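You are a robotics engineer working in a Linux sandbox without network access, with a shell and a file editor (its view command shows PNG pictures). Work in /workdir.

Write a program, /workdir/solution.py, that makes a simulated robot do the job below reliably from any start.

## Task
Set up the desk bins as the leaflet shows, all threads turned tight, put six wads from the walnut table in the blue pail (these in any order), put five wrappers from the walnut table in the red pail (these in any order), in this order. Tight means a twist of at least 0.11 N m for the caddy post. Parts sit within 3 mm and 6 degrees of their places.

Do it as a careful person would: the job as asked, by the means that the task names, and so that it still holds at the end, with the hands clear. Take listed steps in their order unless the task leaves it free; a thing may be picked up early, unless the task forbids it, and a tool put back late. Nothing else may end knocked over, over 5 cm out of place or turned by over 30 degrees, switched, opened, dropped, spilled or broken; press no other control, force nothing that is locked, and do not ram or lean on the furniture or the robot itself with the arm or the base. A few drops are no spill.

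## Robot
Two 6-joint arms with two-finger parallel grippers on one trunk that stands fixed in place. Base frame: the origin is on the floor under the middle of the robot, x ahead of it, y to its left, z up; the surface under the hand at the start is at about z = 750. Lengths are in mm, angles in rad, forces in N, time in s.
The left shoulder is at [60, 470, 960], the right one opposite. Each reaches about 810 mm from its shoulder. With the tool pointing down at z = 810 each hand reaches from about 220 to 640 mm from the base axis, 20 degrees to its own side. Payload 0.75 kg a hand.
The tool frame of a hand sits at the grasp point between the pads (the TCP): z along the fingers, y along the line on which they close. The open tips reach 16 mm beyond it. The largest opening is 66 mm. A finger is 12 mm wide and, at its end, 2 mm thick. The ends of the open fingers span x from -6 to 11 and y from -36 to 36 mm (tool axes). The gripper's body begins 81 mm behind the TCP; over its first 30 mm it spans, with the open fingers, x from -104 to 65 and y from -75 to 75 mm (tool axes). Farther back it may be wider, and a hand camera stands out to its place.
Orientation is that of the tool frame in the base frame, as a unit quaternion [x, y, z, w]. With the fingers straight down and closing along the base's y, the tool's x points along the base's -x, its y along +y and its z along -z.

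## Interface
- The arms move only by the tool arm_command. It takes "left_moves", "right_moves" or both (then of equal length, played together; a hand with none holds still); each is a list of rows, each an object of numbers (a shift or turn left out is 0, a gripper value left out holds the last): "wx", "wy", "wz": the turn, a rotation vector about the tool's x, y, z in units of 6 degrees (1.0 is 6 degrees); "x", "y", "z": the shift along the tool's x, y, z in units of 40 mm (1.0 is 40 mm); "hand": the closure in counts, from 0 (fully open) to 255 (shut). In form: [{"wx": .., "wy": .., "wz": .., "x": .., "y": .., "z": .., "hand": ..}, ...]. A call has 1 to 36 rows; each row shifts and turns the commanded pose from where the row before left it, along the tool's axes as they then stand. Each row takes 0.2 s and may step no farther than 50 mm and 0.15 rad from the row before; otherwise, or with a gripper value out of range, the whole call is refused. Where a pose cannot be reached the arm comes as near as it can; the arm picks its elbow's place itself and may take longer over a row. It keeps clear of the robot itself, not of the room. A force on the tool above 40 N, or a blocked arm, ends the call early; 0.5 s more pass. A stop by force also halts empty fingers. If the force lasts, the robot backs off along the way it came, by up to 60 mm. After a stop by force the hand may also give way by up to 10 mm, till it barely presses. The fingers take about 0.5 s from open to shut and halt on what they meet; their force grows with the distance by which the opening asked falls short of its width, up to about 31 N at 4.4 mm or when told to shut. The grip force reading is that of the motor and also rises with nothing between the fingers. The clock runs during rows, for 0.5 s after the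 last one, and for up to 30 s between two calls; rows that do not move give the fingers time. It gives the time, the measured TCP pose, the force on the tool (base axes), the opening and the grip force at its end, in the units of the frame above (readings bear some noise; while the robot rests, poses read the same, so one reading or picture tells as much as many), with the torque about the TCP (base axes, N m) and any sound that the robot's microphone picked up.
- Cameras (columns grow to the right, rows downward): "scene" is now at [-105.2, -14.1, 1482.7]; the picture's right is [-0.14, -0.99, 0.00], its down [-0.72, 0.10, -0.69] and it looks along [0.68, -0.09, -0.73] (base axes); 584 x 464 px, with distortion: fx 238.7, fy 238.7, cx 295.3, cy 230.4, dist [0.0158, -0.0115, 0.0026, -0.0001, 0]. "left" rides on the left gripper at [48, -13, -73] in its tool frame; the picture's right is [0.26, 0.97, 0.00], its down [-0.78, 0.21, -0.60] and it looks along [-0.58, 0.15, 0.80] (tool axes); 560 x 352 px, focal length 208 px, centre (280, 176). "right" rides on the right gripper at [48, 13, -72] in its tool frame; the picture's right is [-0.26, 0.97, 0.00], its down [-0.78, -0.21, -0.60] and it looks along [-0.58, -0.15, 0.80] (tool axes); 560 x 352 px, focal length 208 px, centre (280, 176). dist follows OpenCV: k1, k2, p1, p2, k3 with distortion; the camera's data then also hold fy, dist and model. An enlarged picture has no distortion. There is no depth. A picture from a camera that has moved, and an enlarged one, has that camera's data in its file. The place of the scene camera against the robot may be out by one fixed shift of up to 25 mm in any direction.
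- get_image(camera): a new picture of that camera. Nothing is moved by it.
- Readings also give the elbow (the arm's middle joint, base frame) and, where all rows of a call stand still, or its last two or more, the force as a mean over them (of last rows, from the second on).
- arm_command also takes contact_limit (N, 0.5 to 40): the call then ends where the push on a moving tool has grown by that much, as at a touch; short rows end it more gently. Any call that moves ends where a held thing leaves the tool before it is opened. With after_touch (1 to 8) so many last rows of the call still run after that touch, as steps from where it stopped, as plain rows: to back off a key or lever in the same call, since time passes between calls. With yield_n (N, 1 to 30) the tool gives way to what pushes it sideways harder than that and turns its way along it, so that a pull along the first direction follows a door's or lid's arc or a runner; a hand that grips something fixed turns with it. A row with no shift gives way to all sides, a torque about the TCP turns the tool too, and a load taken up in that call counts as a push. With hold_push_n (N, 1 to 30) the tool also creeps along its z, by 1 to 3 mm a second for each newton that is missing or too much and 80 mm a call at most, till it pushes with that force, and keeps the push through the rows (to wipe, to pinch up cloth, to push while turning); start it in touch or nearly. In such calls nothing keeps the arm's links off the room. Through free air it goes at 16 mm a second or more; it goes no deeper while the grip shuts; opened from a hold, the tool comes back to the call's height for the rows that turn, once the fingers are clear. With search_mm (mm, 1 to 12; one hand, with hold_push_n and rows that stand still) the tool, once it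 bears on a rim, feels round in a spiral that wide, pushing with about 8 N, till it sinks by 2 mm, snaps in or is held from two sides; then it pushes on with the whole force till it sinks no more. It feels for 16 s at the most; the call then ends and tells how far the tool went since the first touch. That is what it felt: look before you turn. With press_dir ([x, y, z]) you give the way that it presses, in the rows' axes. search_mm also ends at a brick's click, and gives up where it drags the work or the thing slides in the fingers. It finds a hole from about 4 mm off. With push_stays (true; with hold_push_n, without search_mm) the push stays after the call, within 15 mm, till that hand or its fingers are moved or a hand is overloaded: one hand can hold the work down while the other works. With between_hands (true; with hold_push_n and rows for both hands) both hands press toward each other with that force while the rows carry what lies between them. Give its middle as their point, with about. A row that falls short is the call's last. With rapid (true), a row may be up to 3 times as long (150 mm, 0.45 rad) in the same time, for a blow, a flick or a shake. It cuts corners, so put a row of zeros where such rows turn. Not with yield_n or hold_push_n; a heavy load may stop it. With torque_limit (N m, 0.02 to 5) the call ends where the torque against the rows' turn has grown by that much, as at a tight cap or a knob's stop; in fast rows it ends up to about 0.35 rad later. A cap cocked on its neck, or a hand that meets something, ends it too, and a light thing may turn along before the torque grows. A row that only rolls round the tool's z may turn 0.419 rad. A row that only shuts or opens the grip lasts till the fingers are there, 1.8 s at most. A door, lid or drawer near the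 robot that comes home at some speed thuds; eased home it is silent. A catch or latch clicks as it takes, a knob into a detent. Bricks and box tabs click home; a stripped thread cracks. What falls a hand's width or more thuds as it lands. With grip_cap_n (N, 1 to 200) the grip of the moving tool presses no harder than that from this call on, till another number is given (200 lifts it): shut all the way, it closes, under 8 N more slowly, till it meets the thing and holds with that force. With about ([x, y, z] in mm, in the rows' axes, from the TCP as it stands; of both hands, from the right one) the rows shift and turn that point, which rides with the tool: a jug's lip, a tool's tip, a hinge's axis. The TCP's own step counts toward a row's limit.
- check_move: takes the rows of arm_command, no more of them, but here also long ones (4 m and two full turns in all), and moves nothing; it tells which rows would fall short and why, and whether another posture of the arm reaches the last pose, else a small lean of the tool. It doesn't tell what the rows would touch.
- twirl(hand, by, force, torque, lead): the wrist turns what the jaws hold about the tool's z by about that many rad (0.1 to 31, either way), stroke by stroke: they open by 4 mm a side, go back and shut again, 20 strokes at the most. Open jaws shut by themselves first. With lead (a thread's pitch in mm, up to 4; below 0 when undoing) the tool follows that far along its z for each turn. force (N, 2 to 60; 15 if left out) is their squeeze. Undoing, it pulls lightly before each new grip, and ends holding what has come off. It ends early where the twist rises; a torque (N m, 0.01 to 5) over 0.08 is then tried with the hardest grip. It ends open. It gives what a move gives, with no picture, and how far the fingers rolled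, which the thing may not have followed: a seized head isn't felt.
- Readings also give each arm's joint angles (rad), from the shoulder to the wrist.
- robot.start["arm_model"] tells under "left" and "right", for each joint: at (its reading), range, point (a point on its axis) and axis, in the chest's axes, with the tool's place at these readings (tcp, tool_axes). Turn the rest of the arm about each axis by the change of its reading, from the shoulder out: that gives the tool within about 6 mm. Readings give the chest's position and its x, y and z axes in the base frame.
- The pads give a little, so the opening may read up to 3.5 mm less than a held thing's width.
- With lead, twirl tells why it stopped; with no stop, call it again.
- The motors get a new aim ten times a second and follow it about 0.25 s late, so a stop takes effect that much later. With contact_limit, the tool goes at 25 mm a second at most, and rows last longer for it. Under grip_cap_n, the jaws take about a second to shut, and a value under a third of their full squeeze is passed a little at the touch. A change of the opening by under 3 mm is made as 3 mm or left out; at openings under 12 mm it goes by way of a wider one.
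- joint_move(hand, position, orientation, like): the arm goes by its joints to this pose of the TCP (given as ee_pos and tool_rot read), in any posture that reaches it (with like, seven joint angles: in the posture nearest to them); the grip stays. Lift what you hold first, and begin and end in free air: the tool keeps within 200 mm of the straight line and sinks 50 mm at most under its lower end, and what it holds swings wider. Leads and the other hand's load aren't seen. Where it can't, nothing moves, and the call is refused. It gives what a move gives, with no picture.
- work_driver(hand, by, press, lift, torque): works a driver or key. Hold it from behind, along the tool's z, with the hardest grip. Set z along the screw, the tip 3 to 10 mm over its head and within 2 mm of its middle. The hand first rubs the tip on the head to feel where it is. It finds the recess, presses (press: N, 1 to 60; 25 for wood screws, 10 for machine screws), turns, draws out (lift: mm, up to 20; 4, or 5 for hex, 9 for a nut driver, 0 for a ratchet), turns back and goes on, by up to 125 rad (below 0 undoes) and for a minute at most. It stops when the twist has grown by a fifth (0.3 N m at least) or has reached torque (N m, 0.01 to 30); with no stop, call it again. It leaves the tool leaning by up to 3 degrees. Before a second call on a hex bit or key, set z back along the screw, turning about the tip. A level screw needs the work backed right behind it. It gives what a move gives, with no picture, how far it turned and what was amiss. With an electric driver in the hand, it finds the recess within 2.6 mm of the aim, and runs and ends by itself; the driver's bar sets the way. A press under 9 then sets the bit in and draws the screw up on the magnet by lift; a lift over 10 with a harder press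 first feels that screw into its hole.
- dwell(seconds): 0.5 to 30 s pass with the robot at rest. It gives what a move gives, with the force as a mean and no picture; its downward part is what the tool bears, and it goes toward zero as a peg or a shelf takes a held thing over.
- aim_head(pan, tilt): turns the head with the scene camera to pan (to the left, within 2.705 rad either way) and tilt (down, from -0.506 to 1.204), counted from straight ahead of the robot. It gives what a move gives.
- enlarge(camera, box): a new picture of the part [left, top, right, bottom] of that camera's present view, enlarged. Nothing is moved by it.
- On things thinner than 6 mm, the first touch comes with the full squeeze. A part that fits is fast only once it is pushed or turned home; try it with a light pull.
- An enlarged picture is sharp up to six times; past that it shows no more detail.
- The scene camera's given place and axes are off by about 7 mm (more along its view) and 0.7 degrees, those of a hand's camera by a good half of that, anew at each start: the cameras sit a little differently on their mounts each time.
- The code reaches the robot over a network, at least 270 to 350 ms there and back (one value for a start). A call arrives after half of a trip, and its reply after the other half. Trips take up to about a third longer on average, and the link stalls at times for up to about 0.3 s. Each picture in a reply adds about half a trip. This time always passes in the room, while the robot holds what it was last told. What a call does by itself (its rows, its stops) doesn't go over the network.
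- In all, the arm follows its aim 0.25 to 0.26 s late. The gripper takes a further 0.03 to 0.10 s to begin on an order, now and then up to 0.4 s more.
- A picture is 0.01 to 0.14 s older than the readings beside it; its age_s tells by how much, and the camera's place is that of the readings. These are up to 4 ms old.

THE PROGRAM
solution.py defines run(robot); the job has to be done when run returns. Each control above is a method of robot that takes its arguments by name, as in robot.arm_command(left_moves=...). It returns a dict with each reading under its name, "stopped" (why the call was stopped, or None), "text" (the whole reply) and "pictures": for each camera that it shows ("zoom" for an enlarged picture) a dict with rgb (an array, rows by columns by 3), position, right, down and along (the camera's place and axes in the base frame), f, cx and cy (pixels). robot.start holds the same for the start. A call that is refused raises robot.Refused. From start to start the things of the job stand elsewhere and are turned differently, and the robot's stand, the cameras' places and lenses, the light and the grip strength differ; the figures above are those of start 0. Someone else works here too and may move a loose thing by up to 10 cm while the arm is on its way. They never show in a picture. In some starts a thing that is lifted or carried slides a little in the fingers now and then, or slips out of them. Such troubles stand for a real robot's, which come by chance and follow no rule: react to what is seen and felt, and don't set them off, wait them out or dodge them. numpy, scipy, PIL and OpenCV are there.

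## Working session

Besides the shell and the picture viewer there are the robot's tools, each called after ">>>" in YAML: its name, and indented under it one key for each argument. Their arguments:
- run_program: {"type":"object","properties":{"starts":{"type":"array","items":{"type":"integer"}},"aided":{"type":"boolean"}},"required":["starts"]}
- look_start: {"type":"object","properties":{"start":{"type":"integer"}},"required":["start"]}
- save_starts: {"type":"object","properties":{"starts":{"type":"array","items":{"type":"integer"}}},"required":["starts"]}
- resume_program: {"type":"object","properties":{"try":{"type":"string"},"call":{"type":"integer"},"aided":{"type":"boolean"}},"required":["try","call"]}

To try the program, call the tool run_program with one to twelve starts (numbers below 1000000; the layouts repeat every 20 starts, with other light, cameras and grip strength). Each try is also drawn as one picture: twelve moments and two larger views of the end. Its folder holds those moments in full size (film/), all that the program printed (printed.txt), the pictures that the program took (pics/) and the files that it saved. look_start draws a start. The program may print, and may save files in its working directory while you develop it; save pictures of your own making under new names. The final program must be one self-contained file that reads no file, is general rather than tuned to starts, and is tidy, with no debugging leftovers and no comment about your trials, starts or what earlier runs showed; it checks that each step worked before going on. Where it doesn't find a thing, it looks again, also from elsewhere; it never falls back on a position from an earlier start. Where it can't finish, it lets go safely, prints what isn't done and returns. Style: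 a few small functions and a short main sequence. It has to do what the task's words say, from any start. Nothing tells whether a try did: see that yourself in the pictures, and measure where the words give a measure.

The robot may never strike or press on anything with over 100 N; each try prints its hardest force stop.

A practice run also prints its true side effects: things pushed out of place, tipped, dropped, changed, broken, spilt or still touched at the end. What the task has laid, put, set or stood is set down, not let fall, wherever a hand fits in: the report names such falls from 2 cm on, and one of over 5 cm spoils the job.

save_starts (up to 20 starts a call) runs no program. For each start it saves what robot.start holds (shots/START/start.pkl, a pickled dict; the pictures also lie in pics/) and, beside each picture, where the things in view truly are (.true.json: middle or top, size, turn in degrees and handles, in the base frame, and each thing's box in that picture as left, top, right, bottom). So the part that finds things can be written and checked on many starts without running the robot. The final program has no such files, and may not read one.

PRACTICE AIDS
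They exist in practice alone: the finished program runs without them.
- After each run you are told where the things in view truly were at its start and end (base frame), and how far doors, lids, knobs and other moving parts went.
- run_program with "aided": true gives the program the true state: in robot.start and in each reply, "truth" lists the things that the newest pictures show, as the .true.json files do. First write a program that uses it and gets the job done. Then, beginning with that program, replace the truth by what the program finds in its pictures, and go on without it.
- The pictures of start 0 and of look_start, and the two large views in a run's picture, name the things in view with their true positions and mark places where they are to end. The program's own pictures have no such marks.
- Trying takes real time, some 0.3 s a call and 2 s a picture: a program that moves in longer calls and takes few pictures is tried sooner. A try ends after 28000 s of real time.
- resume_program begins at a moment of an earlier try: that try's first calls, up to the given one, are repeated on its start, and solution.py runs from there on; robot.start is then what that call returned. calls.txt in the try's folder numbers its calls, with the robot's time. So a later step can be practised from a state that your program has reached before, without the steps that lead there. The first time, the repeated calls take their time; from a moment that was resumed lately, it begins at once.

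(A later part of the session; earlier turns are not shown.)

```bash
cd /workdir && cat src/60_routes.py; cat src/30_vision.py
```

```text
# ---------------------------------------------------------------- keeping clear

PLATFORM_X, PLATFORM_TOP = 210.0, 835.0


def box_points(*spans):
    points = block(*(np.linspace(a, b, 2 + int((b - a) / 25)) for a, b in spans))
    return points[((points == points.min(0)) | (points == points.max(0))).any(1)]


HAND_POINTS = np.vstack([box_points(*box) for box in HAND_BOXES])


class Room:
    """The table, the robot's platform, the leaflet and the things on the table."""

    def __init__(self, poses, leaflet):
        tubes = [(*apply(pose, [x, y, 0])[:2], middle, half, pose[2, 3] + bottom, pose[2, 3] + top)
                 for part, pose in poses.items() for x, y, middle, half, bottom, top in part.tubes]
        for a, b in zip(leaflet, np.roll(leaflet, 1, 0)):
            tubes += [(x + 12, y, 0, 15, TABLE, TABLE + 330) for x, y in np.linspace(a, b, 2 + int(np.linalg.norm(b - a) / 18))[1:]]
        self.tubes = np.array(tubes, np.float32)

    def gaps(self, points, enough=40, table=TABLE):
        """The distance of each point from the nearest thing, as far as it is below enough."""
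        x, y, z = np.moveaxis(points.astype(np.float32), -1, 0)
        platform = np.maximum(0.9 * (x - PLATFORM_X) + 0.4 * (z - TABLE), z - PLATFORM_TOP)
        gaps = np.minimum(np.minimum(z - table, platform), enough)
        least, most = points.min((0, 1), initial=1e4), points.max((0, 1), initial=-1e4)
        for middle_x, middle_y, middle, half, bottom, top in self.tubes:
            span = middle + half + enough
            if not (least[0] - span < middle_x < most[0] + span and least[1] - span < middle_y < most[1] + span):
                continue
            near = (abs(x - middle_x) < span) & (abs(y - middle_y) < span) & (z < top + enough)
            beside = abs(np.hypot(x[near] - middle_x, y[near] - middle_y) - middle) - half
            above = np.maximum(z[near] - top, bottom - z[near])
            gap = np.hypot(np.maximum(beside, 0), np.maximum(above, 0)) + np.minimum(np.maximum(beside, above), 0)
            gaps[near] = np.minimum(gaps[near], gap)
        return gaps

    def clearance(self, arm, angles, opening, load=None, enough=40):
        """For each row of joint angles, how near the hand, the forearm and the load's points come to anything."""
        frames = arm.true_frames(np.reshape(angles, (-1, 6)))
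        tip = np.vstack([finger_points(opening, 1), finger_points(opening, -1), np.empty((0, 3)) if load is None else load])
        forearm = apply(frames[2], block((0,), (0,), np.linspace(120, FOREARM, 5)))
        return np.min([self.gaps(apply(frames[-1], tip), enough, TABLE - 10).min(1),
                       self.gaps(apply(frames[-1], HAND_POINTS), enough + 4).min(1) - 4,
                       self.gaps(forearm, enough + 50).min(1) - 50], 0)


def load_points(arm):
    if arm.load is None:
        return None
    corners = arm.load.corners
    return apply(arm.load_pose, corners[::1 + len(corners) // 80])


def way_out(arm, pose, height, outreach):
    """Joint angles that lead from a pose straight up to this height, and then in to this distance from the shoulder."""
    top, outward = slide(z=max(height - pose[2, 3], 0)) @ pose, (pose - arm.shoulder)[:2, 3]
    inner = slide(*outward * min(outreach / np.linalg.norm(outward) - 1, 0)) @ top
    return np.vstack([arm.line(pose, top), arm.line(top, inner)])


def route(room, arm, goal, margin):
    """The lowest way up, over and down to the goal's joint angles that keeps clear, else the clearest."""
    start, end = arm.pose, arm.true_frames(goal)[-1]
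    if np.linalg.norm((start - end)[:3, 3]) < 25 and abs(goal - arm.angles).max() < 0.25:
        return [goal]
    at_ends = room.clearance(arm, [arm.angles, goal], arm.opening, load_points(arm), margin)
    options = []
    for height, outreach in itertools.product(min(start[2, 3], end[2, 3]) + np.arange(0, 360, 20), (np.inf, 560)):
        up, down = way_out(arm, start, height, outreach), way_out(arm, end, height, outreach)[::-1]
        over = np.linspace(up[-1], down[0], 2 + int(abs(down[0] - up[-1]).max() / 0.05))
        path = np.vstack([up, over, down])
        needed = np.repeat([0.7 * at_ends[0] - 1, margin - 1, 0.7 * at_ends[1] - 1], [len(up), len(over), len(down)])
        gaps = room.clearance(arm, path, arm.opening, load_points(arm), margin)
        if leeway(path).min() > -0.15 and abs(path[:, 5]).max() < HIGHEST[5]:
            if (gaps >= needed).all():
                return path
            options.append(((gaps - np.minimum(needed, 8)).min(), path))
    spare, path = max(options, key=lambda option: option[0], default=(-99, None))
    if spare < -4:
        raise Trouble(f'the {arm.side} arm has no clear way')
    return path


def travel(bench, arm, goal, margin=22):
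    """Takes the hand, and what it holds, to these joint angles."""
    if abs(goal - arm.angles).max() > 0.02:
        stopped = arm.follow(route(bench.room(), arm, goal, margin), 30 if arm.load else 42)
        if stopped:
            raise Trouble(f'the {arm.side} arm was stopped: {stopped}')


def park(bench, but=None):
    """Takes the empty hands out of the scene camera's sight."""
    for arm in bench.arms:
        if arm is not but and not arm.load and abs(arm.home - arm.angles).max() > 0.05:
            travel(bench, arm, arm.home)
            arm.rest_at(arm.home)


def look_round(bench):
    park(bench)
    bench.survey()


# ---------------------------------------------------------------- calibrating the arms

def views_onto(bench, arm, place, most_slant, ranges, margin):
    """Joint angles, drawn at random, that show this place to the hand's camera."""
    bearing, slant, roll, away = bench.chance.uniform(
        (-np.pi, 0, -np.pi, ranges[0]), (np.pi, most_slant, np.pi, ranges[1]), (2500, 4)).T
    tools = (place @ spin(Z, bearing) @ spin(Y, slant) @ slide(z=away) @ DOWN @ spin(Z, roll)
             @ spin(Y, 20 * DEG) @ slide(*-arm.mount[:3, 3]))
    angles = arm.angles_for(tools)
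    good = (leeway(angles) > 0.1) & (abs(angles[:, 3]) < 1.3) & (tools[:, 2, 2] < -0.5) & (tools[:, 1, 3] * arm.sign > -200)
    angles = angles[good][:300]
    return angles[bench.room().clearance(arm, angles, 66, enough=margin + 1) > margin]


def viewpoints(bench, arm, count, margin):
    """Joint angles that show the caddy to the hand's camera, as unlike each other and the earlier ones as may be."""
    angles = views_onto(bench, arm, bench.poses[CADDY], 58 * DEG, (190, 380), margin)
    chosen = [sighting[0] for sighting in arm.sightings] or [arm.home]
    for _ in range(min(count, len(angles))):
        unlike = np.linalg.norm((angles[:, None] - chosen) * [1.5, 1.5, 1.5, 1.2, 1.2, 0.5], axis=2).min(1)
        chosen.append(angles[unlike.argmax()])
    return sorted(chosen[max(len(arm.sightings), 1):], key=lambda angles: angles[5])


def sight_caddy(bench, arm):
    """Finds the caddy in the hand's camera, and refits the arm's errors so that it lies where the scene camera saw it."""
    caddy, rough = bench.poses[CADDY], len(arm.sightings) < 3
    view = arm.look(apply(caddy, block((-150, 150), (-74, 74), (0, 30)) * (1.35 if rough else 1.05)))
    guess = search(view, CADDY, [caddy @ spin(Z, turn * DEG) for turn in (-6, 0, 6)], 70)[1] if rough else caddy
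    pose, share = fit([(view, CADDY)], guess, FREE, (14, 8, 4, 2, 1.2, 1.2) if rough else (6, 4, 2, 1.2, 1.2))
    if share > 0.6 and distance(pose, caddy) < (25 if arm.sightings else 50):
        arm.sightings.append((arm.angles, inverse(view.pose) @ pose, caddy))
        arm.calibrate()


def calibrate(bench, arm, sightings, margin):
    """Shows the caddy to the hand's camera till the arm has so many sightings of it."""
    for _ in range(5):
        if len(arm.sightings) >= sightings:
            return
        caddy, before = bench.poses[CADDY], (list(arm.sightings), arm.error)
        for angles in viewpoints(bench, arm, sightings + 1 - len(arm.sightings), margin):
            travel(bench, arm, angles, margin - 10)
            sight_caddy(bench, arm)
        look_round(bench)
        if distance(bench.poses[CADDY], caddy) > 3:  # someone has moved it meanwhile
            arm.sightings, arm.error = before
    raise Trouble(f"the {arm.side} hand's camera does not find the caddy")


def get_ready(bench):
    for arm in bench.arms:
        start = arm.pose
        arm.follow(np.vstack([arm.line(start, slide(z=max(1040 - start[2, 3], 0)) @ start), arm.home]))
        arm.rest_at(arm.home)
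    bench.aim_head()
    seen = bench.find_caddy(bench.overview(), FREE)
    bench.place_caddy(seen)
    bench.wide.pose = bench.poses[CADDY] @ inverse(seen) @ bench.wide.pose
    bench.survey()
    for arm in bench.arms:
        arm.find_fingers()


def calibrate_arms(bench, sightings, margin):
    """Calibrates both arms; what they then share of an offset is the scene camera's, and is taken out of all that is known."""
    for arm in bench.arms:
        calibrate(bench, arm, sightings, margin)
    offset = (bench.left.error[6:8] + bench.right.error[6:8]) / 2
    back = slide(*-offset)
    bench.wide.pose, bench.leaflet = back @ bench.wide.pose, bench.leaflet - offset
    bench.poses = {part: back @ pose for part, pose in bench.poses.items()}
    for arm in bench.arms:
        arm.error[6:8] -= offset
        arm.sightings = [(angles, seen, back @ true) for angles, seen, true in arm.sightings]


# ---------------------------------------------------------------- seeing

HUES = {'red': (-5, 14, 0.42), 'orange': (25, 11, 0.58), 'yellow': (54, 16, 0.35),
        'green': (130, 35, 0.25), 'blue': (217, 18, 0.45)}  # hue, its spread, least saturation
ON_TABLE = np.array([30, 30, 0.01, 1e-5, 1e-5, 0.3])  # how far a pose may differ from its guess
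STANDING = np.array([30, 30, 3, 1e-5, 1e-5, 0.3])
AHEAD = np.array([5, 0.01, 0.01, 1e-5, 1e-5, 1e-5])
FREE = np.array([30, 30, 30, 0.3, 0.3, 0.3])


class View:
    """A picture and the pose of its camera; hidden marks the pixels that show the robot's fingers."""

    def __init__(self, picture, pose):
        self.rgb = cv2.GaussianBlur(picture['rgb'].astype(np.float32), (0, 0), 0.9)
        self.hsv = cv2.cvtColor(self.rgb, cv2.COLOR_RGB2HSV)
        self.f, self.centre, self.pose = picture['f'], np.array([picture['cx'], picture['cy']]) - 0.5, pose
        self.hidden = np.zeros(self.rgb.shape[:2], np.uint8)
        self.masks = {}

    def project(self, points):
        local = (points - self.pose[:3, 3]) @ self.pose[:3, :3]
        return self.centre + self.f * local[..., :2] / np.maximum(local[..., 2:], 5)

    def at_height(self, pixels, z):
        ray = np.insert((np.asarray(pixels) - self.centre) / self.f, 2, 1, axis=-1) @ self.pose[:3, :3].T
        return self.pose[:3, 3] + ray * (z - self.pose[2, 3]) / np.minimum(ray[..., 2:], -0.05)

    def scale(self, points):
        """Pixels to the mm."""
        return self.f / np.maximum((points - self.pose[:3, 3]) @ self.pose[:3, 2], 5)

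    def mask(self, colour):
        if colour not in self.masks:
            hue, saturation, value = cv2.split(self.hsv)
            if colour == 'any':
                mask = value >= 0
            elif colour in ('grey', 'lit'):  # no warmer than the robot's own black
                warmth = (self.rgb[..., 0] - self.rgb[..., 2] - 1) / (value + 0.01)
                mask = (saturation < 0.42) & (warmth < np.clip(np.median(np.r_[warmth[self.hidden > 0], 0]), 0.08, 0.3))
            else:
                middle, spread, least = HUES[colour]
                mask = (abs((hue - middle + 180) % 360 - 180) < spread) & (saturation > least) & (value > 14)
            self.masks[colour] = (mask & (self.hidden == 0)).astype(np.uint8)
        return self.masks[colour]

    def cover(self, points, image=None, value=1):
        """Paints the convex hull of the points."""
        image = np.zeros_like(self.hidden) if image is None else image
        hull = cv2.convexHull(np.clip(self.project(points) * 16, -1e6, 1e6).round().astype(np.int32))
        return cv2.fillConvexPoly(image, hull, value, shift=4)

    def silhouette(self, part, pose, colour=None, above=0):
        image = np.zeros_like(self.hidden)
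        for piece in (piece for piece in part.pieces if piece.colour != 'lit'):
            area = self.cover(apply(pose, piece.above(above)))
            if piece.window is not None:
                area &= self.cover(apply(pose, piece.window))
            image[area > 0] = not piece.hole and colour in (None, piece.colour)
        return image


def sample(image, pixels, outside=0):
    pixels = pixels.astype(np.float32)
    return cv2.remap(image, pixels[..., 0], pixels[..., 1], cv2.INTER_LINEAR, borderValue=outside)


def depth_in(hull, pixels):
    """How far the pixels lie inside a convex polygon."""
    along = unit(np.roll(hull, -1, 0) - hull)
    inward = np.stack([-along[:, 1], along[:, 0]], 1)
    return (pixels @ inward.T - (hull * inward).sum(1)).min(1)


def hull_of(view, points):
    pixels = view.project(points)
    order = cv2.convexHull(pixels.astype(np.float32), returnPoints=False)[:, 0]
    return order, pixels[order]


def outline(view, part, pose):
    """For each piece: its colour, the points on its visible outline and their outward normals in the picture."""
    hulls = {piece: hull_of(view, apply(pose, piece.corners)) for piece in part.pieces}
    for index, (piece, (order, hull)) in enumerate(hulls.items()):
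        steps = np.roll(hull, -1, 0) - hull
        ends = np.cumsum(np.linalg.norm(steps, axis=1))
        places = np.interp(np.linspace(0, ends[-1], int(np.clip(ends[-1] / 5, 24, 160)), endpoint=False),
                           np.r_[0, ends], np.arange(len(ends) + 1))
        side = places.astype(int)
        corners = piece.corners[order]
        points = corners[side] + (np.roll(corners, -1, 0) - corners)[side] * (places - side)[:, None]
        normals = unit(np.stack([steps[side, 1], -steps[side, 0]], 1))
        pixels = view.project(apply(pose, points))
        seen = points[:, 2] >= part.sunk
        if piece.window is None:
            covers = [cover for other, (_, cover) in hulls.items() if other is not piece and other.window is None]
        else:
            seen &= depth_in(hull_of(view, apply(pose, piece.window))[1], pixels) > 2
            covers = [hull_of(view, apply(pose, other.above(points[0, 2])))[1] for other in part.pieces[index:]
                      if other.window is None and other.corners[:, 2].max() > points[0, 2] + 1]
        for cover in covers:
            seen &= depth_in(cover, pixels) < -1
        if seen.any() and piece.colour != 'cover':
            yield piece.colour, points[seen], normals[seen] * (-1 if piece.hole else 1)


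def find_edges(view, colour, pixels, normals, reach):
    """Seeks the edge of a colour along each normal; gives where it is, whether it was found, and whether it is in view."""
    offsets = np.arange(-reach - 3, reach + 3.1, 0.5)
    line = pixels[:, None] + normals[:, None] * offsets[:, None]
    across = 1.5 * np.stack([-normals[:, 1], normals[:, 0]], 1)[:, None]
    rgb = sum(sample(view.rgb, line + k * across) for k in (-1, 0, 1)) / 3
    steps, inside = rgb[:, 5:-7] - rgb[:, 7:-5], sample(view.mask(colour).astype(np.float32), line)
    slope = steps.mean(2) if colour == 'lit' else np.linalg.norm(steps, axis=2)
    apart = 1 if colour == 'lit' else 1 - 0.8 * inside[:, 12:]
    free = sample((view.hidden == 0).astype(np.float32), line) > 0.99
    free = free[:, :-12] & free[:, 12:] & free[:, 6:-6]
    offsets = offsets[6:-6]
    score = slope * inside[:, :-12] * apart * free * np.exp(-0.5 * (offsets / reach) ** 2)
    score = score[:, 1:-1] * (slope[:, 1:-1] >= np.maximum(slope[:, :-2], slope[:, 2:]))
    best, rows = score.argmax(1) + 1, np.arange(len(pixels))
    before, peak, after = (slope[rows, best + k] for k in (-1, 0, 1))
    offset = offsets[best] + 0.25 * (before - after) / np.minimum(before - 2 * peak + after, -1e-6)
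    return pixels + normals * offset[:, None], score.max(1) > 0.5, free[:, len(offsets) // 2]


def fit(sights, guess, spread, reaches=(7, 4, 2, 1.2), edges=outline):
    """Draws the outline of a shape onto the edges in the pictures; sights are pairs of a view and the shape.

    Gives the pose and the share of the visible outline that lies on an edge.
    """
    pose, share = guess, 0.0
    if getattr(sights[0][1], 'round', False):
        spread = np.r_[spread[:5], 1e-5]
    for reach in reaches:
        matches, in_view = [], 0
        for view, shape in sights:
            for colour, points, normals in edges(view, shape, pose):
                placed = apply(pose, points)
                span = float(np.clip(reach * np.median(view.scale(placed)), 2, 40))
                targets, found, free = find_edges(view, colour, view.project(placed), normals, span)
                matches.append((view, points[found], normals[found], targets[found], span))
                in_view += free.sum()
        for _ in range(4):
            normal, gradient, close = np.diag(spread ** -2.0), change_between(pose, guess) / spread ** 2, 0
            for view, points, normals, targets, span in matches:
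                placed = apply(pose, points)
                pixels, scale = view.project(placed), view.scale(placed)
                miss = ((targets - pixels) * normals).sum(1)
                outward = -((pixels - view.centre) * normals).sum(1) / view.f
                pull = np.column_stack([normals, outward]) @ view.pose[:3, :3].T * scale[:, None]
                rows = np.hstack([pull, np.cross(placed - pose[:3, 3], pull)])
                weight = 0.3 / (1 + (miss / max(0.7, span / 4)) ** 2)
                normal += rows.T @ (rows * weight[:, None])
                gradient += rows.T @ (weight * miss)
                close += (abs(miss) < np.maximum(1.2, 0.7 * scale)).sum()
            pose = nudged(pose, np.linalg.solve(normal, gradient))
            share = close / max(in_view, 30)
    return pose, share


def best_shift(view, part, pose, slack):
    """Slides the part's silhouette over the mask of its colour; gives the best score and the pose there."""
    middle = apply(pose, [0, 0, part.height / 2])
    margin = int(np.clip(5 * view.scale(middle), 2, 12))
    shape, whole = view.silhouette(part, pose, part.colour, part.sunk), view.silhouette(part, pose, part.colour)
    around = cv2.dilate(shape, np.ones((2 * margin + 1,) * 2, np.uint8))
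    if shape.sum() < 20:
        return -1.0, pose
    x, y, width, height = cv2.boundingRect(around)
    around &= 1 - whole
    template = (shape / shape.sum() - 0.7 * around / max(around.sum(), 1))[y:y + height, x:x + width]
    pad = int(slack * view.scale(middle)) + 1
    mask = np.pad(view.mask(part.colour), pad)[y:y + height + 2 * pad, x:x + width + 2 * pad]
    scores = cv2.matchTemplate(mask.astype(np.float32), template.astype(np.float32), cv2.TM_CCORR)
    _, score, _, peak = cv2.minMaxLoc(scores)
    moved = view.at_height(view.project(middle) + np.array(peak) - pad, middle[2])
    return score, slide(*(moved - middle)) @ pose


def blobs(view, mask, z, least_area):
    """The middles, at height z, of the mask's patches that are at least so large (mm^2)."""
    _, _, stats, middles = cv2.connectedComponentsWithStats(mask)
    points = view.at_height(middles[1:], z)
    return points[stats[1:, cv2.CC_STAT_AREA] > least_area * view.scale(points) ** 2]


def search(view, part, guesses, slack):
    """The best match of a part near any of the guessed poses, and its score."""
    score, pose = max((best_shift(view, part, guess, slack) for guess in guesses), key=lambda found: found[0], default=(-1, None))
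    return (score, pose) if pose is None else best_shift(view, part, pose, 15)


def match(view, part, guess):
    """The pose of a part that is at the guess or near it; else None."""
    pose, share = fit([(view, part)], guess, ON_TABLE)
    if share < 0.6:
        fits = [fit([(view, part)], start, STANDING) for start in (guess, search(view, part, [guess], 35)[1])]
        pose, share = max(fits, key=lambda found: found[1])
    return pose if share > 0.5 else None


def find_owl(view, pose):
    """The pose of a pail with the yaw that its owl shows; None where the owl does not face the camera."""
    facing = on_table(*pose[:2, 3], np.arctan2(*(view.pose - pose)[1::-1, 3]) + np.pi / 2, pose[2, 3] - TABLE)
    degrees, z = np.meshgrid(np.arange(-75, 75.1, 0.5), np.arange(36, 92.0))
    wall = (48.8 + 0.077 * z)[..., None] * np.stack([np.sin(degrees * DEG), -np.cos(degrees * DEG), 0 * z], -1)
    rgb = sample(view.rgb, view.project(apply(facing, wall + z[..., None] * [0, 0, 1]))) + 1
    pattern = np.zeros(z.shape, np.float32)
    for middle, height, half_width, half_height, pale in OWL:
        pattern[np.hypot((degrees - middle) / half_width, (z - height) / half_height) < 1] = pale
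    pattern = cv2.GaussianBlur(pattern, (0, 0), 1.5)[:, abs(degrees[0] + 5) < 18.1]
    scores = cv2.matchTemplate(rgb.min(2) / rgb.max(2), pattern, cv2.TM_CCOEFF_NORMED)[0]
    return facing @ spin(Z, (degrees[0, scores.argmax()] + 23) * DEG) if scores.max() > 0.6 else None


def stitch(tiles):
    """One picture from enlarged pictures that share a camera."""
    f = tiles[0]['f']
    corners = np.array([(np.array(corner) - [tile['cx'], tile['cy']]) * f / tile['f']
                        for tile in tiles for corner in ((0, 0), tile['rgb'].shape[1::-1])])
    cx, cy = -corners.min(0)
    rgb = np.zeros((*np.ptp(corners, axis=0).astype(int)[::-1], 3), np.uint8)
    for tile in tiles:
        k = f / tile['f']
        warp = np.array([[k, 0, cx - 0.5 - k * (tile['cx'] - 0.5)], [0, k, cy - 0.5 - k * (tile['cy'] - 0.5)]])
        cv2.warpAffine(tile['rgb'], warp, rgb.shape[1::-1], rgb, borderMode=cv2.BORDER_TRANSPARENT)
    return dict(tiles[0], rgb=rgb, cx=cx, cy=cy)


def disc(diameter):
    return cv2.getStructuringElement(cv2.MORPH_ELLIPSE, (int(diameter) | 1,) * 2)


class TableMap:
    """A view redrawn as from straight above, at the height of the litter, without the parts that are known."""

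    def __init__(self, view, xs, ys, known, whole_table=False):
        self.eye, self.cell = view.pose[:3, 3], 1.5 if whole_table else 0.5
        grid = np.meshgrid(np.arange(*xs, self.cell), np.arange(*ys, self.cell), [TABLE + 12], indexing='ij')
        self.points = np.stack(grid, -1)[:, :, 0]
        pixels = view.project(self.points)
        blur = 0.4 * self.cell * view.scale(self.points.mean((0, 1)))
        colour = np.log((8 if whole_table else 30) + sample(cv2.GaussianBlur(view.rgb, (0, 0), blur) if blur > 0.8 else view.rgb, pixels))
        covered = view.hidden | (view.hsv[..., 2] < 0.5)
        for part, pose in known.items():
            covered |= view.silhouette(part, pose)
        self.open = 1 - cv2.dilate(sample(covered, pixels, 1), self.disc(13 if whole_table else 7))
        if whole_table:
            self.open &= self.between_edges(colour)
        self.light = colour.mean(2)
        grain = abs(self.light - cv2.GaussianBlur(self.light, (0, 0), 2.5))
        self.rough = (cv2.GaussianBlur(grain, (0, 0), 2) > (0.04 if whole_table else 0.025)) & self.open
        self.yellow = sample(view.mask('yellow'), pixels)
        self.bare = self.open & (1 - cv2.morphologyEx(self.rough, cv2.MORPH_OPEN, self.disc(10)))

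    def disc(self, diameter):
        return disc(diameter / self.cell)

    def between_edges(self, colour):
        """Marks the columns between the table's left and right edge."""
        ys = self.points[0, :, 1]
        steps = np.linalg.norm(np.roll(colour, 4, 1) - np.roll(colour, -4, 1), axis=2)
        edges = ys[np.ma.median(np.ma.array(steps, mask=self.open == 0), axis=0).filled(1) > 0.13]
        return (ys > max(edges[edges < -430], default=-np.inf)) & (ys < min(edges[edges > 430], default=np.inf))

    def leaflet(self):
        """Points on the largest patterned thing at the back of the table, without what lies before its straight foot."""
        behind = (self.points[..., 0] > 640) & (abs(self.points[..., 1]) < 470)
        _, labels, stats, _ = cv2.connectedComponentsWithStats(self.rough & behind)
        cells = labels == 1 + np.argmax(np.r_[stats[1:, cv2.CC_STAT_AREA], 0])
        if cells.sum() < 2500:
            return np.empty((0, 2))
        points, foot = self.points[cells][:, :2], self.points[cells & (cells.cumsum(0) == 1)][:, :2]
        normals = spin(Z, np.arange(-30, 30, 0.5) * DEG)[:, :2, X]
        levels = normals @ foot.T
        support = (abs(levels[:, :, None] - levels[:, None]) < 2).sum(2)
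        best = np.unravel_index(support.argmax(), support.shape)
        return points[points @ normals[best[0]] > levels[best] - 2]

    def litter(self, leaflet):
        """The kind and pose of each crumpled thing outside the leaflet's outline."""
        outside = depth_in(leaflet, self.points[..., :2].reshape(-1, 2)).reshape(self.open.shape) < -2
        solid = cv2.morphologyEx((self.rough | self.yellow & self.open) & outside, cv2.MORPH_CLOSE, self.disc(8))
        count, labels = cv2.connectedComponents(cv2.morphologyEx(solid, cv2.MORPH_OPEN, self.disc(19)))
        for label in range(1, count):
            patch = labels == label
            around = self.light[(cv2.dilate(patch.astype(np.uint8), self.disc(22)) > patch) & (self.open > 0)]
            for cells in self.split(np.argwhere(patch)):
                points, yellow, light = (layer[tuple(cells.T)] for layer in (self.points, self.yellow, self.light))
                middle = points.mean(0)
                smear = 5 * (middle - self.eye)[:2] / (middle - self.eye)[2]
                sizes, axes = np.linalg.eigh(np.cov(points[:, :2].T) - np.outer(smear, smear))
                pale = len(around) and np.percentile(light, 85) > np.median(around) + 0.05
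                if len(cells) * self.cell ** 2 > 600 and sizes[1] < 28 ** 2 and (pale or yellow.mean() > 0.22):
                    yield 'wrapper' if yellow.mean() > 0.22 else 'wad', on_table(*middle[:2], np.arctan2(axes[1, 1], axes[0, 1]))

    def split(self, cells):
        """Parts a patch that is as large as two or three things."""
        count = int(len(cells) * self.cell ** 2 / 2400 + 0.4)
        if not 2 <= count <= 4:
            return [cells]
        labels = cv2.kmeans(cells.astype(np.float32), count, None, (cv2.TERM_CRITERIA_MAX_ITER, 20, 0), 3, cv2.KMEANS_PP_CENTERS)[1]
        return [cells[labels[:, 0] == k] for k in range(count)]

    def bare_spots(self, radius):
        """Places with nothing but table for that far round."""
        room = cv2.distanceTransform(np.pad(self.bare.astype(np.uint8), 1), cv2.DIST_L2, 5)[1:-1, 1:-1] * self.cell
        return self.points[::14, ::14][room[::14, ::14] > radius][:, :2]
```

```bash
cd /workdir && cat src/10_geometry.py src/20_shapes.py; cat dev/whole.py dev/build.py dev/rs.sh dev/tr.sh
```

```text
"""Assembles the desk bins after their leaflet, then sorts the litter into them.

Lengths are in mm and angles in rad. Poses are 4x4 matrices in the base frame, with the table at
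z = TABLE. The scene camera and both arms are first calibrated on the caddy, whose shape is known.
"""
import contextlib
import itertools
from dataclasses import dataclass, replace

import cv2
import numpy as np
from scipy.optimize import least_squares
from scipy.spatial.transform import Rotation

TABLE = 750.0
DEG = np.pi / 180
X, Y, Z = 0, 1, 2
inverse = np.linalg.inv


class Trouble(Exception):
    """A step has not worked."""


# ---------------------------------------------------------------- geometry

def unit(vectors):
    return vectors / (np.linalg.norm(vectors, axis=-1, keepdims=True) + 1e-12)


def wrap(angle):
    return (angle + np.pi) % (2 * np.pi) - np.pi


def slide(x=0.0, y=0.0, z=0.0):
    """A shift; arrays give a stack of poses."""
    shift = np.stack(np.broadcast_arrays(x, y, z), -1)
    pose = np.tile(np.eye(4), shift.shape[:-1] + (1, 1))
    pose[..., :3, 3] = shift
    return pose


def spin(axis, angle):
    """A turn about X, Y or Z; an array gives a stack of poses."""
    i, j = (axis + 1) % 3, (axis + 2) % 3
    pose = np.tile(np.eye(4), np.shape(angle) + (1, 1))
    pose[..., i, i] = pose[..., j, j] = np.cos(angle)
    pose[..., j, i] = np.sin(angle)
    pose[..., i, j] = -np.sin(angle)
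    return pose


def frame(origin, axes):
    pose = slide(*origin)
    pose[:3, :3] = Rotation.from_matrix(axes).as_matrix()
    return pose


def nudged(pose, change):
    """The pose shifted by change[:3] and turned about its origin by the rotation vector change[3:]."""
    return frame(pose[:3, 3] + change[:3], Rotation.from_rotvec(change[3:]).as_matrix() @ pose[:3, :3])


def change_between(start, end):
    turn = Rotation.from_matrix(end[..., :3, :3] @ np.swapaxes(start[..., :3, :3], -1, -2))
    return np.concatenate([end[..., :3, 3] - start[..., :3, 3], turn.as_rotvec()], -1)


def apply(pose, points):
    return np.asarray(points, float) @ np.swapaxes(pose[..., :3, :3], -1, -2) + (
        pose[:3, 3] if pose.ndim == 2 else pose[..., None, :3, 3])


def on_table(x, y, yaw=0.0, lift=0.0):
    return slide(x, y, TABLE + lift) @ spin(Z, yaw)


def yaw_of(pose):
    return np.arctan2(pose[1, 0], pose[0, 0])


def tilt_of(pose):
    return np.arccos(np.clip(pose[2, 2], -1, 1))


def distance(a, b):
    return np.linalg.norm(a[..., :2, 3] - b[..., :2, 3], axis=-1)


def circle(radius, z, x=0.0, y=0.0, count=72):
    angle = np.linspace(0, 2 * np.pi, count, endpoint=False)
    return np.stack([x + radius * np.cos(angle), y + radius * np.sin(angle), np.full(count, z)], 1)


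def lathe(*profile, x=0.0, y=0.0):
    return np.vstack([circle(radius, z, x, y) for radius, z in profile])


def block(*axes):
    """All points that take one value from each axis."""
    return np.array(list(itertools.product(*axes)), float)


# ---------------------------------------------------------------- the parts of the kit

@dataclass(eq=False)
class Piece:
    """A convex piece of one colour, given by its corners.

    A flat piece with a window shows within that window, where no later piece hides it.
    The colour 'lit' stands for a grey top that is lighter than the wall below its edge;
    a 'cover' hides what is behind it, but its own outline is not relied on.
    """
    colour: str
    corners: np.ndarray
    window: np.ndarray = None
    hole: bool = False

    def moved(self, pose):
        return replace(self, corners=apply(pose, self.corners), window=None if self.window is None else apply(pose, self.window))

    def above(self, level):
        return np.maximum(self.corners, [-np.inf, -np.inf, level])


@dataclass(eq=False)
class Part:
    """Its frame lies in the middle of its foot, with z up and -y to its front.

    Tubes (x, y, middle radius, half thickness, bottom, top) are the room that a hand has to leave it.
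    The lowest mm of it, up to sunk, may be hidden by what it stands in.
    """
    name: str
    pieces: list
    tubes: list
    radius: float
    height: float
    sunk: float = 0.0
    yaws: tuple = (0.0,)

    @property
    def colour(self):
        return self.pieces[0].colour

    @property
    def corners(self):
        return np.vstack([piece.corners for piece in self.pieces])

    @property
    def round(self):
        return all(x == y == 0 for x, y, *_ in self.tubes)


WELL_X, WELL_Y, WELL_TOP, SLOT_Y, SLOT_TOP, PLATE = 80.0, 14.0, 30.0, -60.5, 21.7, 8.0


def in_any_colour(part):
    return replace(part, pieces=[replace(piece, colour='any') if piece.window is None else piece for piece in part.pieces])


def with_lit_top(corners):
    return [Piece('grey', corners), Piece('lit', corners[corners[:, 2] == corners[:, 2].max()], window=corners)]


def caddy_pieces():
    pieces = with_lit_top(np.vstack([lathe((14.8, 0), (14.8, PLATE), x=x, y=y) for x in (-135, 135) for y in (-58.8, 58.8)]))
    for x in (-WELL_X, WELL_X):
        pieces += with_lit_top(block((x - 40, x + 40), (SLOT_Y - 7.5, SLOT_Y + 7.5), (PLATE, SLOT_TOP)))
    for colour, x in (('blue', -WELL_X), ('red', WELL_X)):
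        pieces += with_lit_top(lathe((56.8, PLATE), (56.8, WELL_TOP), x=x, y=WELL_Y))
        pieces.append(Piece(colour, circle(30, PLATE + 0.4, x, WELL_Y), window=circle(51, WELL_TOP, x, WELL_Y)))
    return pieces


def caddy_tubes():
    tubes = [(x, y, 0, 42, 0, PLATE) for x in (-112, -56, 0, 56, 112) for y in (-36, 36)] + [(0, WELL_Y, 0, 5, 0, 30)]
    for x in (-WELL_X, WELL_X):
        tubes += [(x, WELL_Y, 54.5, 2.5, 0, 30)] + [(x + along, SLOT_Y, 0, 8, 0, 22) for along in (-33, -16, 0, 16, 33)]
    return tubes


def pail(colour):
    tubes = [(0, 0, 50.5, 2, 0, 45), (0, 0, 53.5, 2, 45, 85), (0, 0, 56.2, 1.8, 85, 120)]
    return Part(f'{colour} pail', [Piece(colour, lathe((46, 0), (49, 2.7), (58, 120)))], tubes, 58, 120)


def ring(colour):
    pieces = [Piece(colour, lathe((62.8, 0), (62.8, 10.3), (61, 15.5))),
              Piece(colour, circle(52.4, 15), window=circle(58, 0), hole=True)]
    return Part(f'{colour} ring', pieces, [(0, 0, 57.7, 5.3, 0, 16)], 63, 16)


def sign(colour):
    return Part(f'{colour} sign', [Piece(colour, block((-34.8, 34.8), (-2, 2), (0, 41.8)))],
                [(x, 0, 0, 2, 0, 42) for x in np.linspace(-33, 33, 9)], 35, 42, 22, tuple(np.arange(-180, 0, 10) * DEG))


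def scrap(name):
    """A piece of litter; its x is its long way."""
    length, width, height = (45, 36, 26) if name == 'wad' else (66, 40, 20)
    tubes = [(x * (length - width) / 2, 0, 0, width / 2, 0, height) for x in (-1, 1)]
    corners = block((-length / 2, length / 2), (-width / 2, width / 2), (0, height))
    return Part(name, [Piece('any', corners)], tubes, length / 2 + 3, height)


CADDY = Part('caddy', caddy_pieces(), caddy_tubes(), 165, 30, PLATE - 0.5)
POST = Part('post', [Piece('grey', lathe((10.9, 0), (10.9, 139))), Piece('grey', lathe((6, 139), (6, 151)))],
            [(0, 0, 0, 11.5, 0, 152)], 12, 152, 50)
KNOB = Part('knob', [Piece('orange', lathe((20, 18), (20, 27), (19, 29.3), (14, 32), (4, 34))),
                     Piece('orange', lathe((14, 0), (14, 18)))], [(0, 0, 0, 14, 0, 18), (0, 0, 0, 20, 18, 34)], 20, 34)
BLUE_PAIL, RED_PAIL = pail('blue'), pail('red')
YELLOW_RING, GREEN_RING = ring('yellow'), ring('green')
RING_OF = {BLUE_PAIL: YELLOW_RING, RED_PAIL: GREEN_RING}
BLUE_SIGN, RED_SIGN = SIGNS = sign('blue'), sign('red')
RACK = Part('rack', [Piece('any', block((-52, 52), (-52, 58), (0, 29)))],
            [(x, y, 0, 30, 0, 29) for x in (-24, 24) for y in (-24, 28)], 75, 29)
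RACK_FLOOR = 8.0
OWL = ((-5, 52, 13, 11, 1), (-13.3, 74.5, 9, 9.5, 1), (0.8, 74.5, 9, 9.5, 1),  # belly and eyes: degrees from the pail's front,
       (-13, 75, 4, 4.5, 0.4), (0.2, 75, 4, 4.5, 0.4))  # height, half width, half height, paleness
SEATS = {POST: slide(0, WELL_Y, 16), KNOB: slide(0, WELL_Y, 156),
         BLUE_PAIL: slide(-WELL_X, WELL_Y, PLATE), RED_PAIL: slide(WELL_X, WELL_Y, PLATE),
         YELLOW_RING: slide(-WELL_X, WELL_Y, 116), GREEN_RING: slide(WELL_X, WELL_Y, 116),
         BLUE_SIGN: slide(-WELL_X, SLOT_Y, PLATE), RED_SIGN: slide(WELL_X, SLOT_Y, PLATE)}


def hidden_foot(part):
    """How much of a part's foot may be hidden when it is in its seat."""
    return max(WELL_TOP - SEATS[part][2, 3], 0)


def assembly(mounted):
    """The caddy and the parts on it as one shape; those that have play in their seats only cover it."""
    pieces = [Piece(piece.colour if part in (POST, KNOB) else 'cover', apply(SEATS[part], piece.corners))
              for part in SEATS if part in mounted for piece in part.pieces if not piece.hole]
    return replace(CADDY, pieces=CADDY.pieces + pieces)


def run(robot):
  try:
    b=begin(robot);steps(b,FIRST);park(b);b.look(apply(b.poses[CADDY],b.shape(CADDY).corners));say('DONE')
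  except SystemExit: pass
FIRST=0
#!/usr/bin/env python3
# build.py [experiment.py [runs/NNN_startS/stateK.pkl]]
import sys,glob,base64,zlib,re
s=''.join(open(f).read() for f in sorted(glob.glob('/workdir/src/*.py')))
if len(sys.argv)>1:
    r='None'
    if len(sys.argv)>2:
        r=repr((int(re.findall(r'state(\d+)',sys.argv[2])[0]),base64.b64encode(zlib.compress(open(sys.argv[2],'rb').read())).decode()))
    s+=open('/workdir/dev/tail.py').read()+f'RESUME={r}\n'+open(sys.argv[1]).read()
open('/workdir/solution.py','w').write(s.rstrip()+'\n');compile(s,'s','exec')
#!/bin/bash
# rs.sh RUN STATE FIRST [LAST]
sed "s/^FIRST=0/FIRST=$3/; s/steps(b,FIRST)/steps(b,FIRST,${4:-99})/" dev/whole.py > /tmp/x.py; python3 dev/build.py /tmp/x.py runs/$1/state$2.pkl
#!/bin/bash
# tr.sh RUN FROM TO [brief]
awk -F'[][]' -v a=$2 -v b=$3 '$2>=a && $2<=b' /workdir/runs/$1/trace.txt | grep -v "> examine\|= close_in\|= shift_to\|> release\|\]    joint" | if [ -n "$4" ]; then grep -v "settle" | awk '!/arm_c/ || /stopped|out of|sound|click/'; else cat; fi | sed 's/ \+/ /g; s/; the commanded pose.*//' | cut -c1-${W:-210}
```

```bash
cd /workdir && cat dev/tail.py; W=200 dev/tr.sh 066_start58 985 1100 b | head -90
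```

```text
# ================================================================ development hooks
import pickle, base64, zlib, time, traceback, functools
np.set_printoptions(suppress=True, linewidth=200, precision=1)
NAMES={'bin caddy':CADDY,'blue pail':BLUE_PAIL,'red pail':RED_PAIL,'caddy post':POST,'carrying knob':KNOB,'yellow pail ring':YELLOW_RING,'green pail ring':GREEN_RING,'blue sign':BLUE_SIGN,'red sign':RED_SIGN,'rack':RACK}
LOGF=open('trace.txt','w')
class Spy:
    def __init__(s,robot,n=0): s.r=robot;s.start=robot.start;s.Refused=robot.Refused;s.n=n;s.last=robot.start;s.truth=None
    def __getattr__(s,name):
        f=getattr(s.r,name)
        def call(**k):
            s.n+=1
            r=f(**k);s.last=r
            if r.get('truth') and r.get('pictures'): s.truth=r['truth']
            if name not in('enlarge','get_image','check_move'):
                side=k.get('hand') or ('left' if 'left_moves' in k else 'right');rows=k.get(side+'_moves',[])
                o={a:b for a,b in k.items() if a not in('left_moves','right_moves','hand','position','orientation')}
                extra=[l for l in r['text'].split('\n') if not l.startswith(('stops so far','left joints','right joints','left_','right_','time_s','chest','head','truth'))]
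                log(f"   {name[:5]} {side[0]} n={len(rows)} {o or ''} p={np.array(r[side+'_ee_pos'])} F={np.array(r[side+'_contact_force'])} w={r[side+'_grip_width']} T={r[side+'_wrist_torque'][2]} t={r['time_s']}",*[e[:260] for e in extra])
            return r
        return call
SPY=None
def log(*a): print(f'[{SPY.n}]',*a,file=LOGF,flush=True)
def say(*a): log('##',*a);print(f'[{SPY.n}]',*a)
def show(x):
    if isinstance(x,Part): return x.name
    if isinstance(x,Arm): return x.side
    if isinstance(x,np.ndarray) and x.shape==(4,4): return f"<{x[:3,3]} y{yaw_of(x)/DEG:.1f} t{min(tilt_of(x),np.pi-tilt_of(x))/DEG:.1f}>"
    if isinstance(x,np.ndarray): return str(x) if x.size<8 else f'a{x.shape}'
    if isinstance(x,(tuple,list)): return '('+','.join(show(y) for y in x[:4])+')'
    if isinstance(x,(float,np.floating)): return f'{x:.2f}'
    if isinstance(x,(int,str,bool,np.bool_)) or x is None: return str(x)
    return '.'
def traced(f,enter=False):
    @functools.wraps(f)
    def g(*a,**k):
        if enter: log('>',f.__name__,*[show(x) for x in a if not isinstance(x,Bench)])
        t=time.process_time()
        try: r=f(*a,**k)
        except Trouble as e:
            log('!',f.__name__,e);raise
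        if not enter or r is not None: log('=',f.__name__,*[show(x) for x in a if not isinstance(x,Bench)],'->',show(r),f'{time.process_time()-t:.1f}s')
        return r
    return g
_fit=fit
DUMP=[p.name for p in (*LOOSE,CADDY)]
def fit(sights,guess,*a,**k):
    pose,share=_fit(sights,guess,*a,**k)
    if isinstance(sights[0][1],Part):
        if sights[0][0].rgb.shape[1]<900:
            log('  fit',sights[0][1].name,show(pose),'d',change_between(guess,pose)/[1,1,1,DEG,DEG,DEG],f'share {share:.2f}',*[f"TRUE {t['centre']} y{t.get('yaw')} t{t.get('tilt')}".replace('.0','') for t in SPY.truth or () if 'centre' in t and getattr(NAMES.get(t['name']),'name',0)==sights[0][1].name])
            if DUMP and sights[0][1].name in DUMP: pickle.dump(([(v.pose,v.f,v.centre,cv2.imencode('.png',v.hidden)[1]) for v,_ in sights],guess,a,k),open(f'fit{SPY.n:04d}.pkl','wb'))
            for j,(v,part) in enumerate(sights):
                im=(255*(np.clip(v.rgb[:,:,::-1],0,255)/255.)**.7).astype(np.uint8);im[v.hidden>0]//=2
                for c,P,n in outline(v,part,pose):
                    for u in v.project(apply(pose,P)):
                        if np.all(abs(u)<3000): cv2.circle(im,tuple(int(round(q*16)) for q in u),9,(255,255,255),-1,cv2.LINE_AA,4)
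                cv2.imwrite(f'fit{SPY.n:04d}_{j}.jpg',im)
    return pose,share
_settle=Arm.settle
def settle(self,pose,*a,**k):
    n=SPY.n;d0=change_between(pose,self.pose)/[1,1,1,DEG,DEG,DEG];r=_settle(self,pose,*a,**k)
    log('  settle',d0,'->',change_between(pose,self.pose)/[1,1,1,DEG,DEG,DEG],SPY.n-n);t=self.trim.copy();_weigh(self);log('  trim',np.round(t[1:3]/DEG,2).tolist(),'obs',np.round(self.trim[1:3]/DEG,2).tolist());self.trim=t;return r
Arm.settle=settle
_weigh=Arm.weigh
def weigh(self):
    t=self.trim.copy();_weigh(self);log('  weigh',np.round(t[1:3]/DEG,2).tolist(),'->',np.round(self.trim[1:3]/DEG,2).tolist())
Arm.weigh=weigh
_isdown=is_down
def is_down(b,arm,place,h):
    r=_isdown(b,arm,place,h);log('  is_down',arm.load.name,r,f'{height_above(arm,place):.1f}<{h:.1f}',change_between(place,arm.pose@arm.load_pose)/[1,1,1,DEG,DEG,DEG],'w',arm.opening);return r
class Pk(pickle.Pickler):
    def persistent_id(s,o):
        if isinstance(o,Part): return next((('n',k) for k,v in NAMES.items() if v is o),('s',o.name,id(o)))
        if isinstance(o,Spy): return ('r',)
class Up(pickle.Unpickler):
    made={}
    def persistent_load(s,i):
        return NAMES[i[1]] if i[0]=='n' else SPY if i[0]=='r' else s.made.setdefault(i,scrap(i[1]))
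def checkpoint(b,tag):
    v=lambda w:dict(f=w.f,cx=w.centre[0]+.5,cy=w.centre[1]+.5,shape=w.rgb.shape,pose=w.pose)
    d={k:x for k,x in vars(b).items() if k not in('left','right','arms','wide','map')}
    d['wide']=v(b.wide);d['arms']=[dict(vars(a),wide=v(a.wide)) for a in b.arms]
    with open(f'state{SPY.n}.pkl','wb') as f: Pk(f).dump(d)
    log('checkpoint',tag,SPY.n)
def restore(blob):
    import io
    d=Up(io.BytesIO(zlib.decompress(base64.b64decode(blob)))).load()
    v=lambda w:View(dict(w,rgb=np.zeros(w['shape'],np.uint8)),w['pose'])
    b=Bench.__new__(Bench);arms=[]
    for x in d.pop('arms'):
        a=Arm.__new__(Arm);a.snapped=False;vars(a).update(x);a.wide=v(a.wide);a.read(SPY.start);arms.append(a)
    vars(b).update(d);b.wide=v(b.wide);b.left,b.right=b.arms=tuple(arms);b.map=None
    if not any(a.load for a in arms): look_round(b)
    return b
def begin(robot):
    global SPY
    SPY=Spy(robot,RESUME[0] if RESUME else 0)
    for n in TRACE:
        if n in globals(): globals()[n]=traced(globals()[n],True)
    return restore(RESUME[1]) if RESUME else Bench(SPY)
TRACE='hook_in lead_to sight_owl put_in screw_tight tighten put_aside calibrate close_in set_down release shift_to pick_for fetch_caddy clear_lane drag_once hand_over examine snap_home put_in_pail way_into rake seek recover look_down_on'.split()

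def steps(b,first,last=99):
    for name,f,*a in STEPS[first:last]:
        log('STEP',name);guarded(b,attempt,f,*a);checkpoint(b,name)
_attempt=attempt
def attempt(b,f,*a):
    @functools.wraps(f)
    def g(b,*a):
        try: return f(b,*a)
        except (Trouble,SPY.Refused) as e:
            say('trouble',f.__name__,*map(show,a),':',e);checkpoint(b,'trouble');raise
    return _attempt(b,g,*a)
_recover=recover
def recover(b):
    try: return _recover(b)
    except Trouble as e:
        say('trouble in recover:',e);raise
def guarded(b,f,*a):
    try: return f(b,*a)
    except Exception as e:
        say('FAILED',f.__name__,repr(e) if isinstance(e,Trouble) else traceback.format_exc()[-900:]);checkpoint(b,'failed');raise SystemExit
[987] weigh [-0.3, 0.33] -> [0.46, -0.11]
[990] > put_in_pail left red pail
[990] > way_into left red pail 46.20
[990] = way_into left red pail 46.20 -> (<[358.5 -76.4 882. ] y-76.9 t16.0>,.) 0.2s
[993] fit caddy <[343.5 3.4 750. ] y-89.3 t0.0> d [ 0. -0. 0. 0. -0. -0.] share 0.78 TRUE [345, 4, 765] y-90 t0
[997] checkpoint put wrapper 4 in the red pail 997
[997] STEP put wrapper 5 in the red pail
[997] > close_in right wrapper . <[-5. 0. 19.9] y150.0 t40.0>
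[1001] = examine right wrapper -> True 0.0s
[1002] trim [0.0, 0.0] obs [1.79, -1.51]
[1009] arm_c r n=1 p=[ 687.2 -231.2 774.3] F=[-6.4 -2.6 6.9] w=65.9 T=0.17 t=1711.8 right hand out of reach, approached as far as the arm can: row 1 (row 1: joint 2 at its end (1 is at the shoulder); 
[1010] weigh [0.0, 0.0] -> [-0.68, -0.22]
[1012] arm_c r n=1 {'grip_cap_n': 20} p=[ 691. -227.3 779.3] F=[2.5 0.2 1.4] w=0.0 T=0.0 t=1720.1 stopped in row 1 (right hand): the held thing left the tool
[1014] ! close_in the wrapper has slipped out of the fingers
[1014] ## trouble bin_piece wrapper red pail : the wrapper has slipped out of the fingers
[1014] checkpoint trouble 1014
[1014] > recover
[1020] fit caddy <[343.7 3.4 750. ] y-89.3 t0.0> d [ 0.2 0. 0. 0. -0. -0.1] share 0.64 TRUE [345, 4, 765] y-90 t0
[1020] > seek wrapper red pail a(9, 4, 4)
[1024] fit caddy <[343.7 3.4 750. ] y-89.3 t0.0> d [-0. -0.1 0. 0. -0. -0. ] share 0.66 TRUE [345, 4, 765] y-90 t0
[1024] > look_down_on <[520. 0. 750.] y0.0 t0.0>
[1026] > look_down_on <[340. 290. 750.] y0.0 t0.0>
[1028] > look_down_on <[ 340. -290. 750.] y0.0 t0.0>
[1032] > look_down_on <[600. 280. 750.] y0.0 t0.0>
[1036] > look_down_on <[ 600. -280. 750.] y0.0 t0.0>
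[1040] > look_down_on <[360. 540. 750.] y0.0 t0.0>
[1044] > look_down_on <[ 360. -540. 750.] y0.0 t0.0>
[1048] > look_down_on <[620. 540. 750.] y0.0 t0.0>
[1052] > look_down_on <[ 620. -540. 750.] y0.0 t0.0>
[1056] = seek wrapper red pail a(9, 4, 4) -> False 1.4s
[1056] ## trouble bin_piece wrapper red pail : no further wrapper is to be had
[1056] checkpoint trouble 1056
[1056] > recover
[1062] fit caddy <[343.7 3.4 750. ] y-89.3 t0.0> d [ 0. 0. 0. 0. -0. 0.] share 0.62 TRUE [345, 4, 765] y-90 t0
[1062] > seek wrapper red pail a(9, 4, 4)
[1066] fit caddy <[343.7 3.4 750. ] y-89.3 t0.0> d [-0. 0. 0. 0. -0. 0.] share 0.64 TRUE [345, 4, 765] y-90 t0
[1066] > look_down_on <[520. 0. 750.] y0.0 t0.0>
[1068] > look_down_on <[340. 290. 750.] y0.0 t0.0>
[1070] > look_down_on <[ 340. -290. 750.] y0.0 t0.0>
[1074] > look_down_on <[600. 280. 750.] y0.0 t0.0>
[1078] > look_down_on <[ 600. -280. 750.] y0.0 t0.0>
[1082] > look_down_on <[360. 540. 750.] y0.0 t0.0>
[1086] > look_down_on <[ 360. -540. 750.] y0.0 t0.0>
[1090] > look_down_on <[620. 540. 750.] y0.0 t0.0>
[1094] > look_down_on <[ 620. -540. 750.] y0.0 t0.0>
[1098] = seek wrapper red pail a(9, 4, 4) -> False 1.4s
[1098] ## trouble bin_piece wrapper red pail : no further wrapper is to be had
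[1098] checkpoint trouble 1098
[1098] > recover
```

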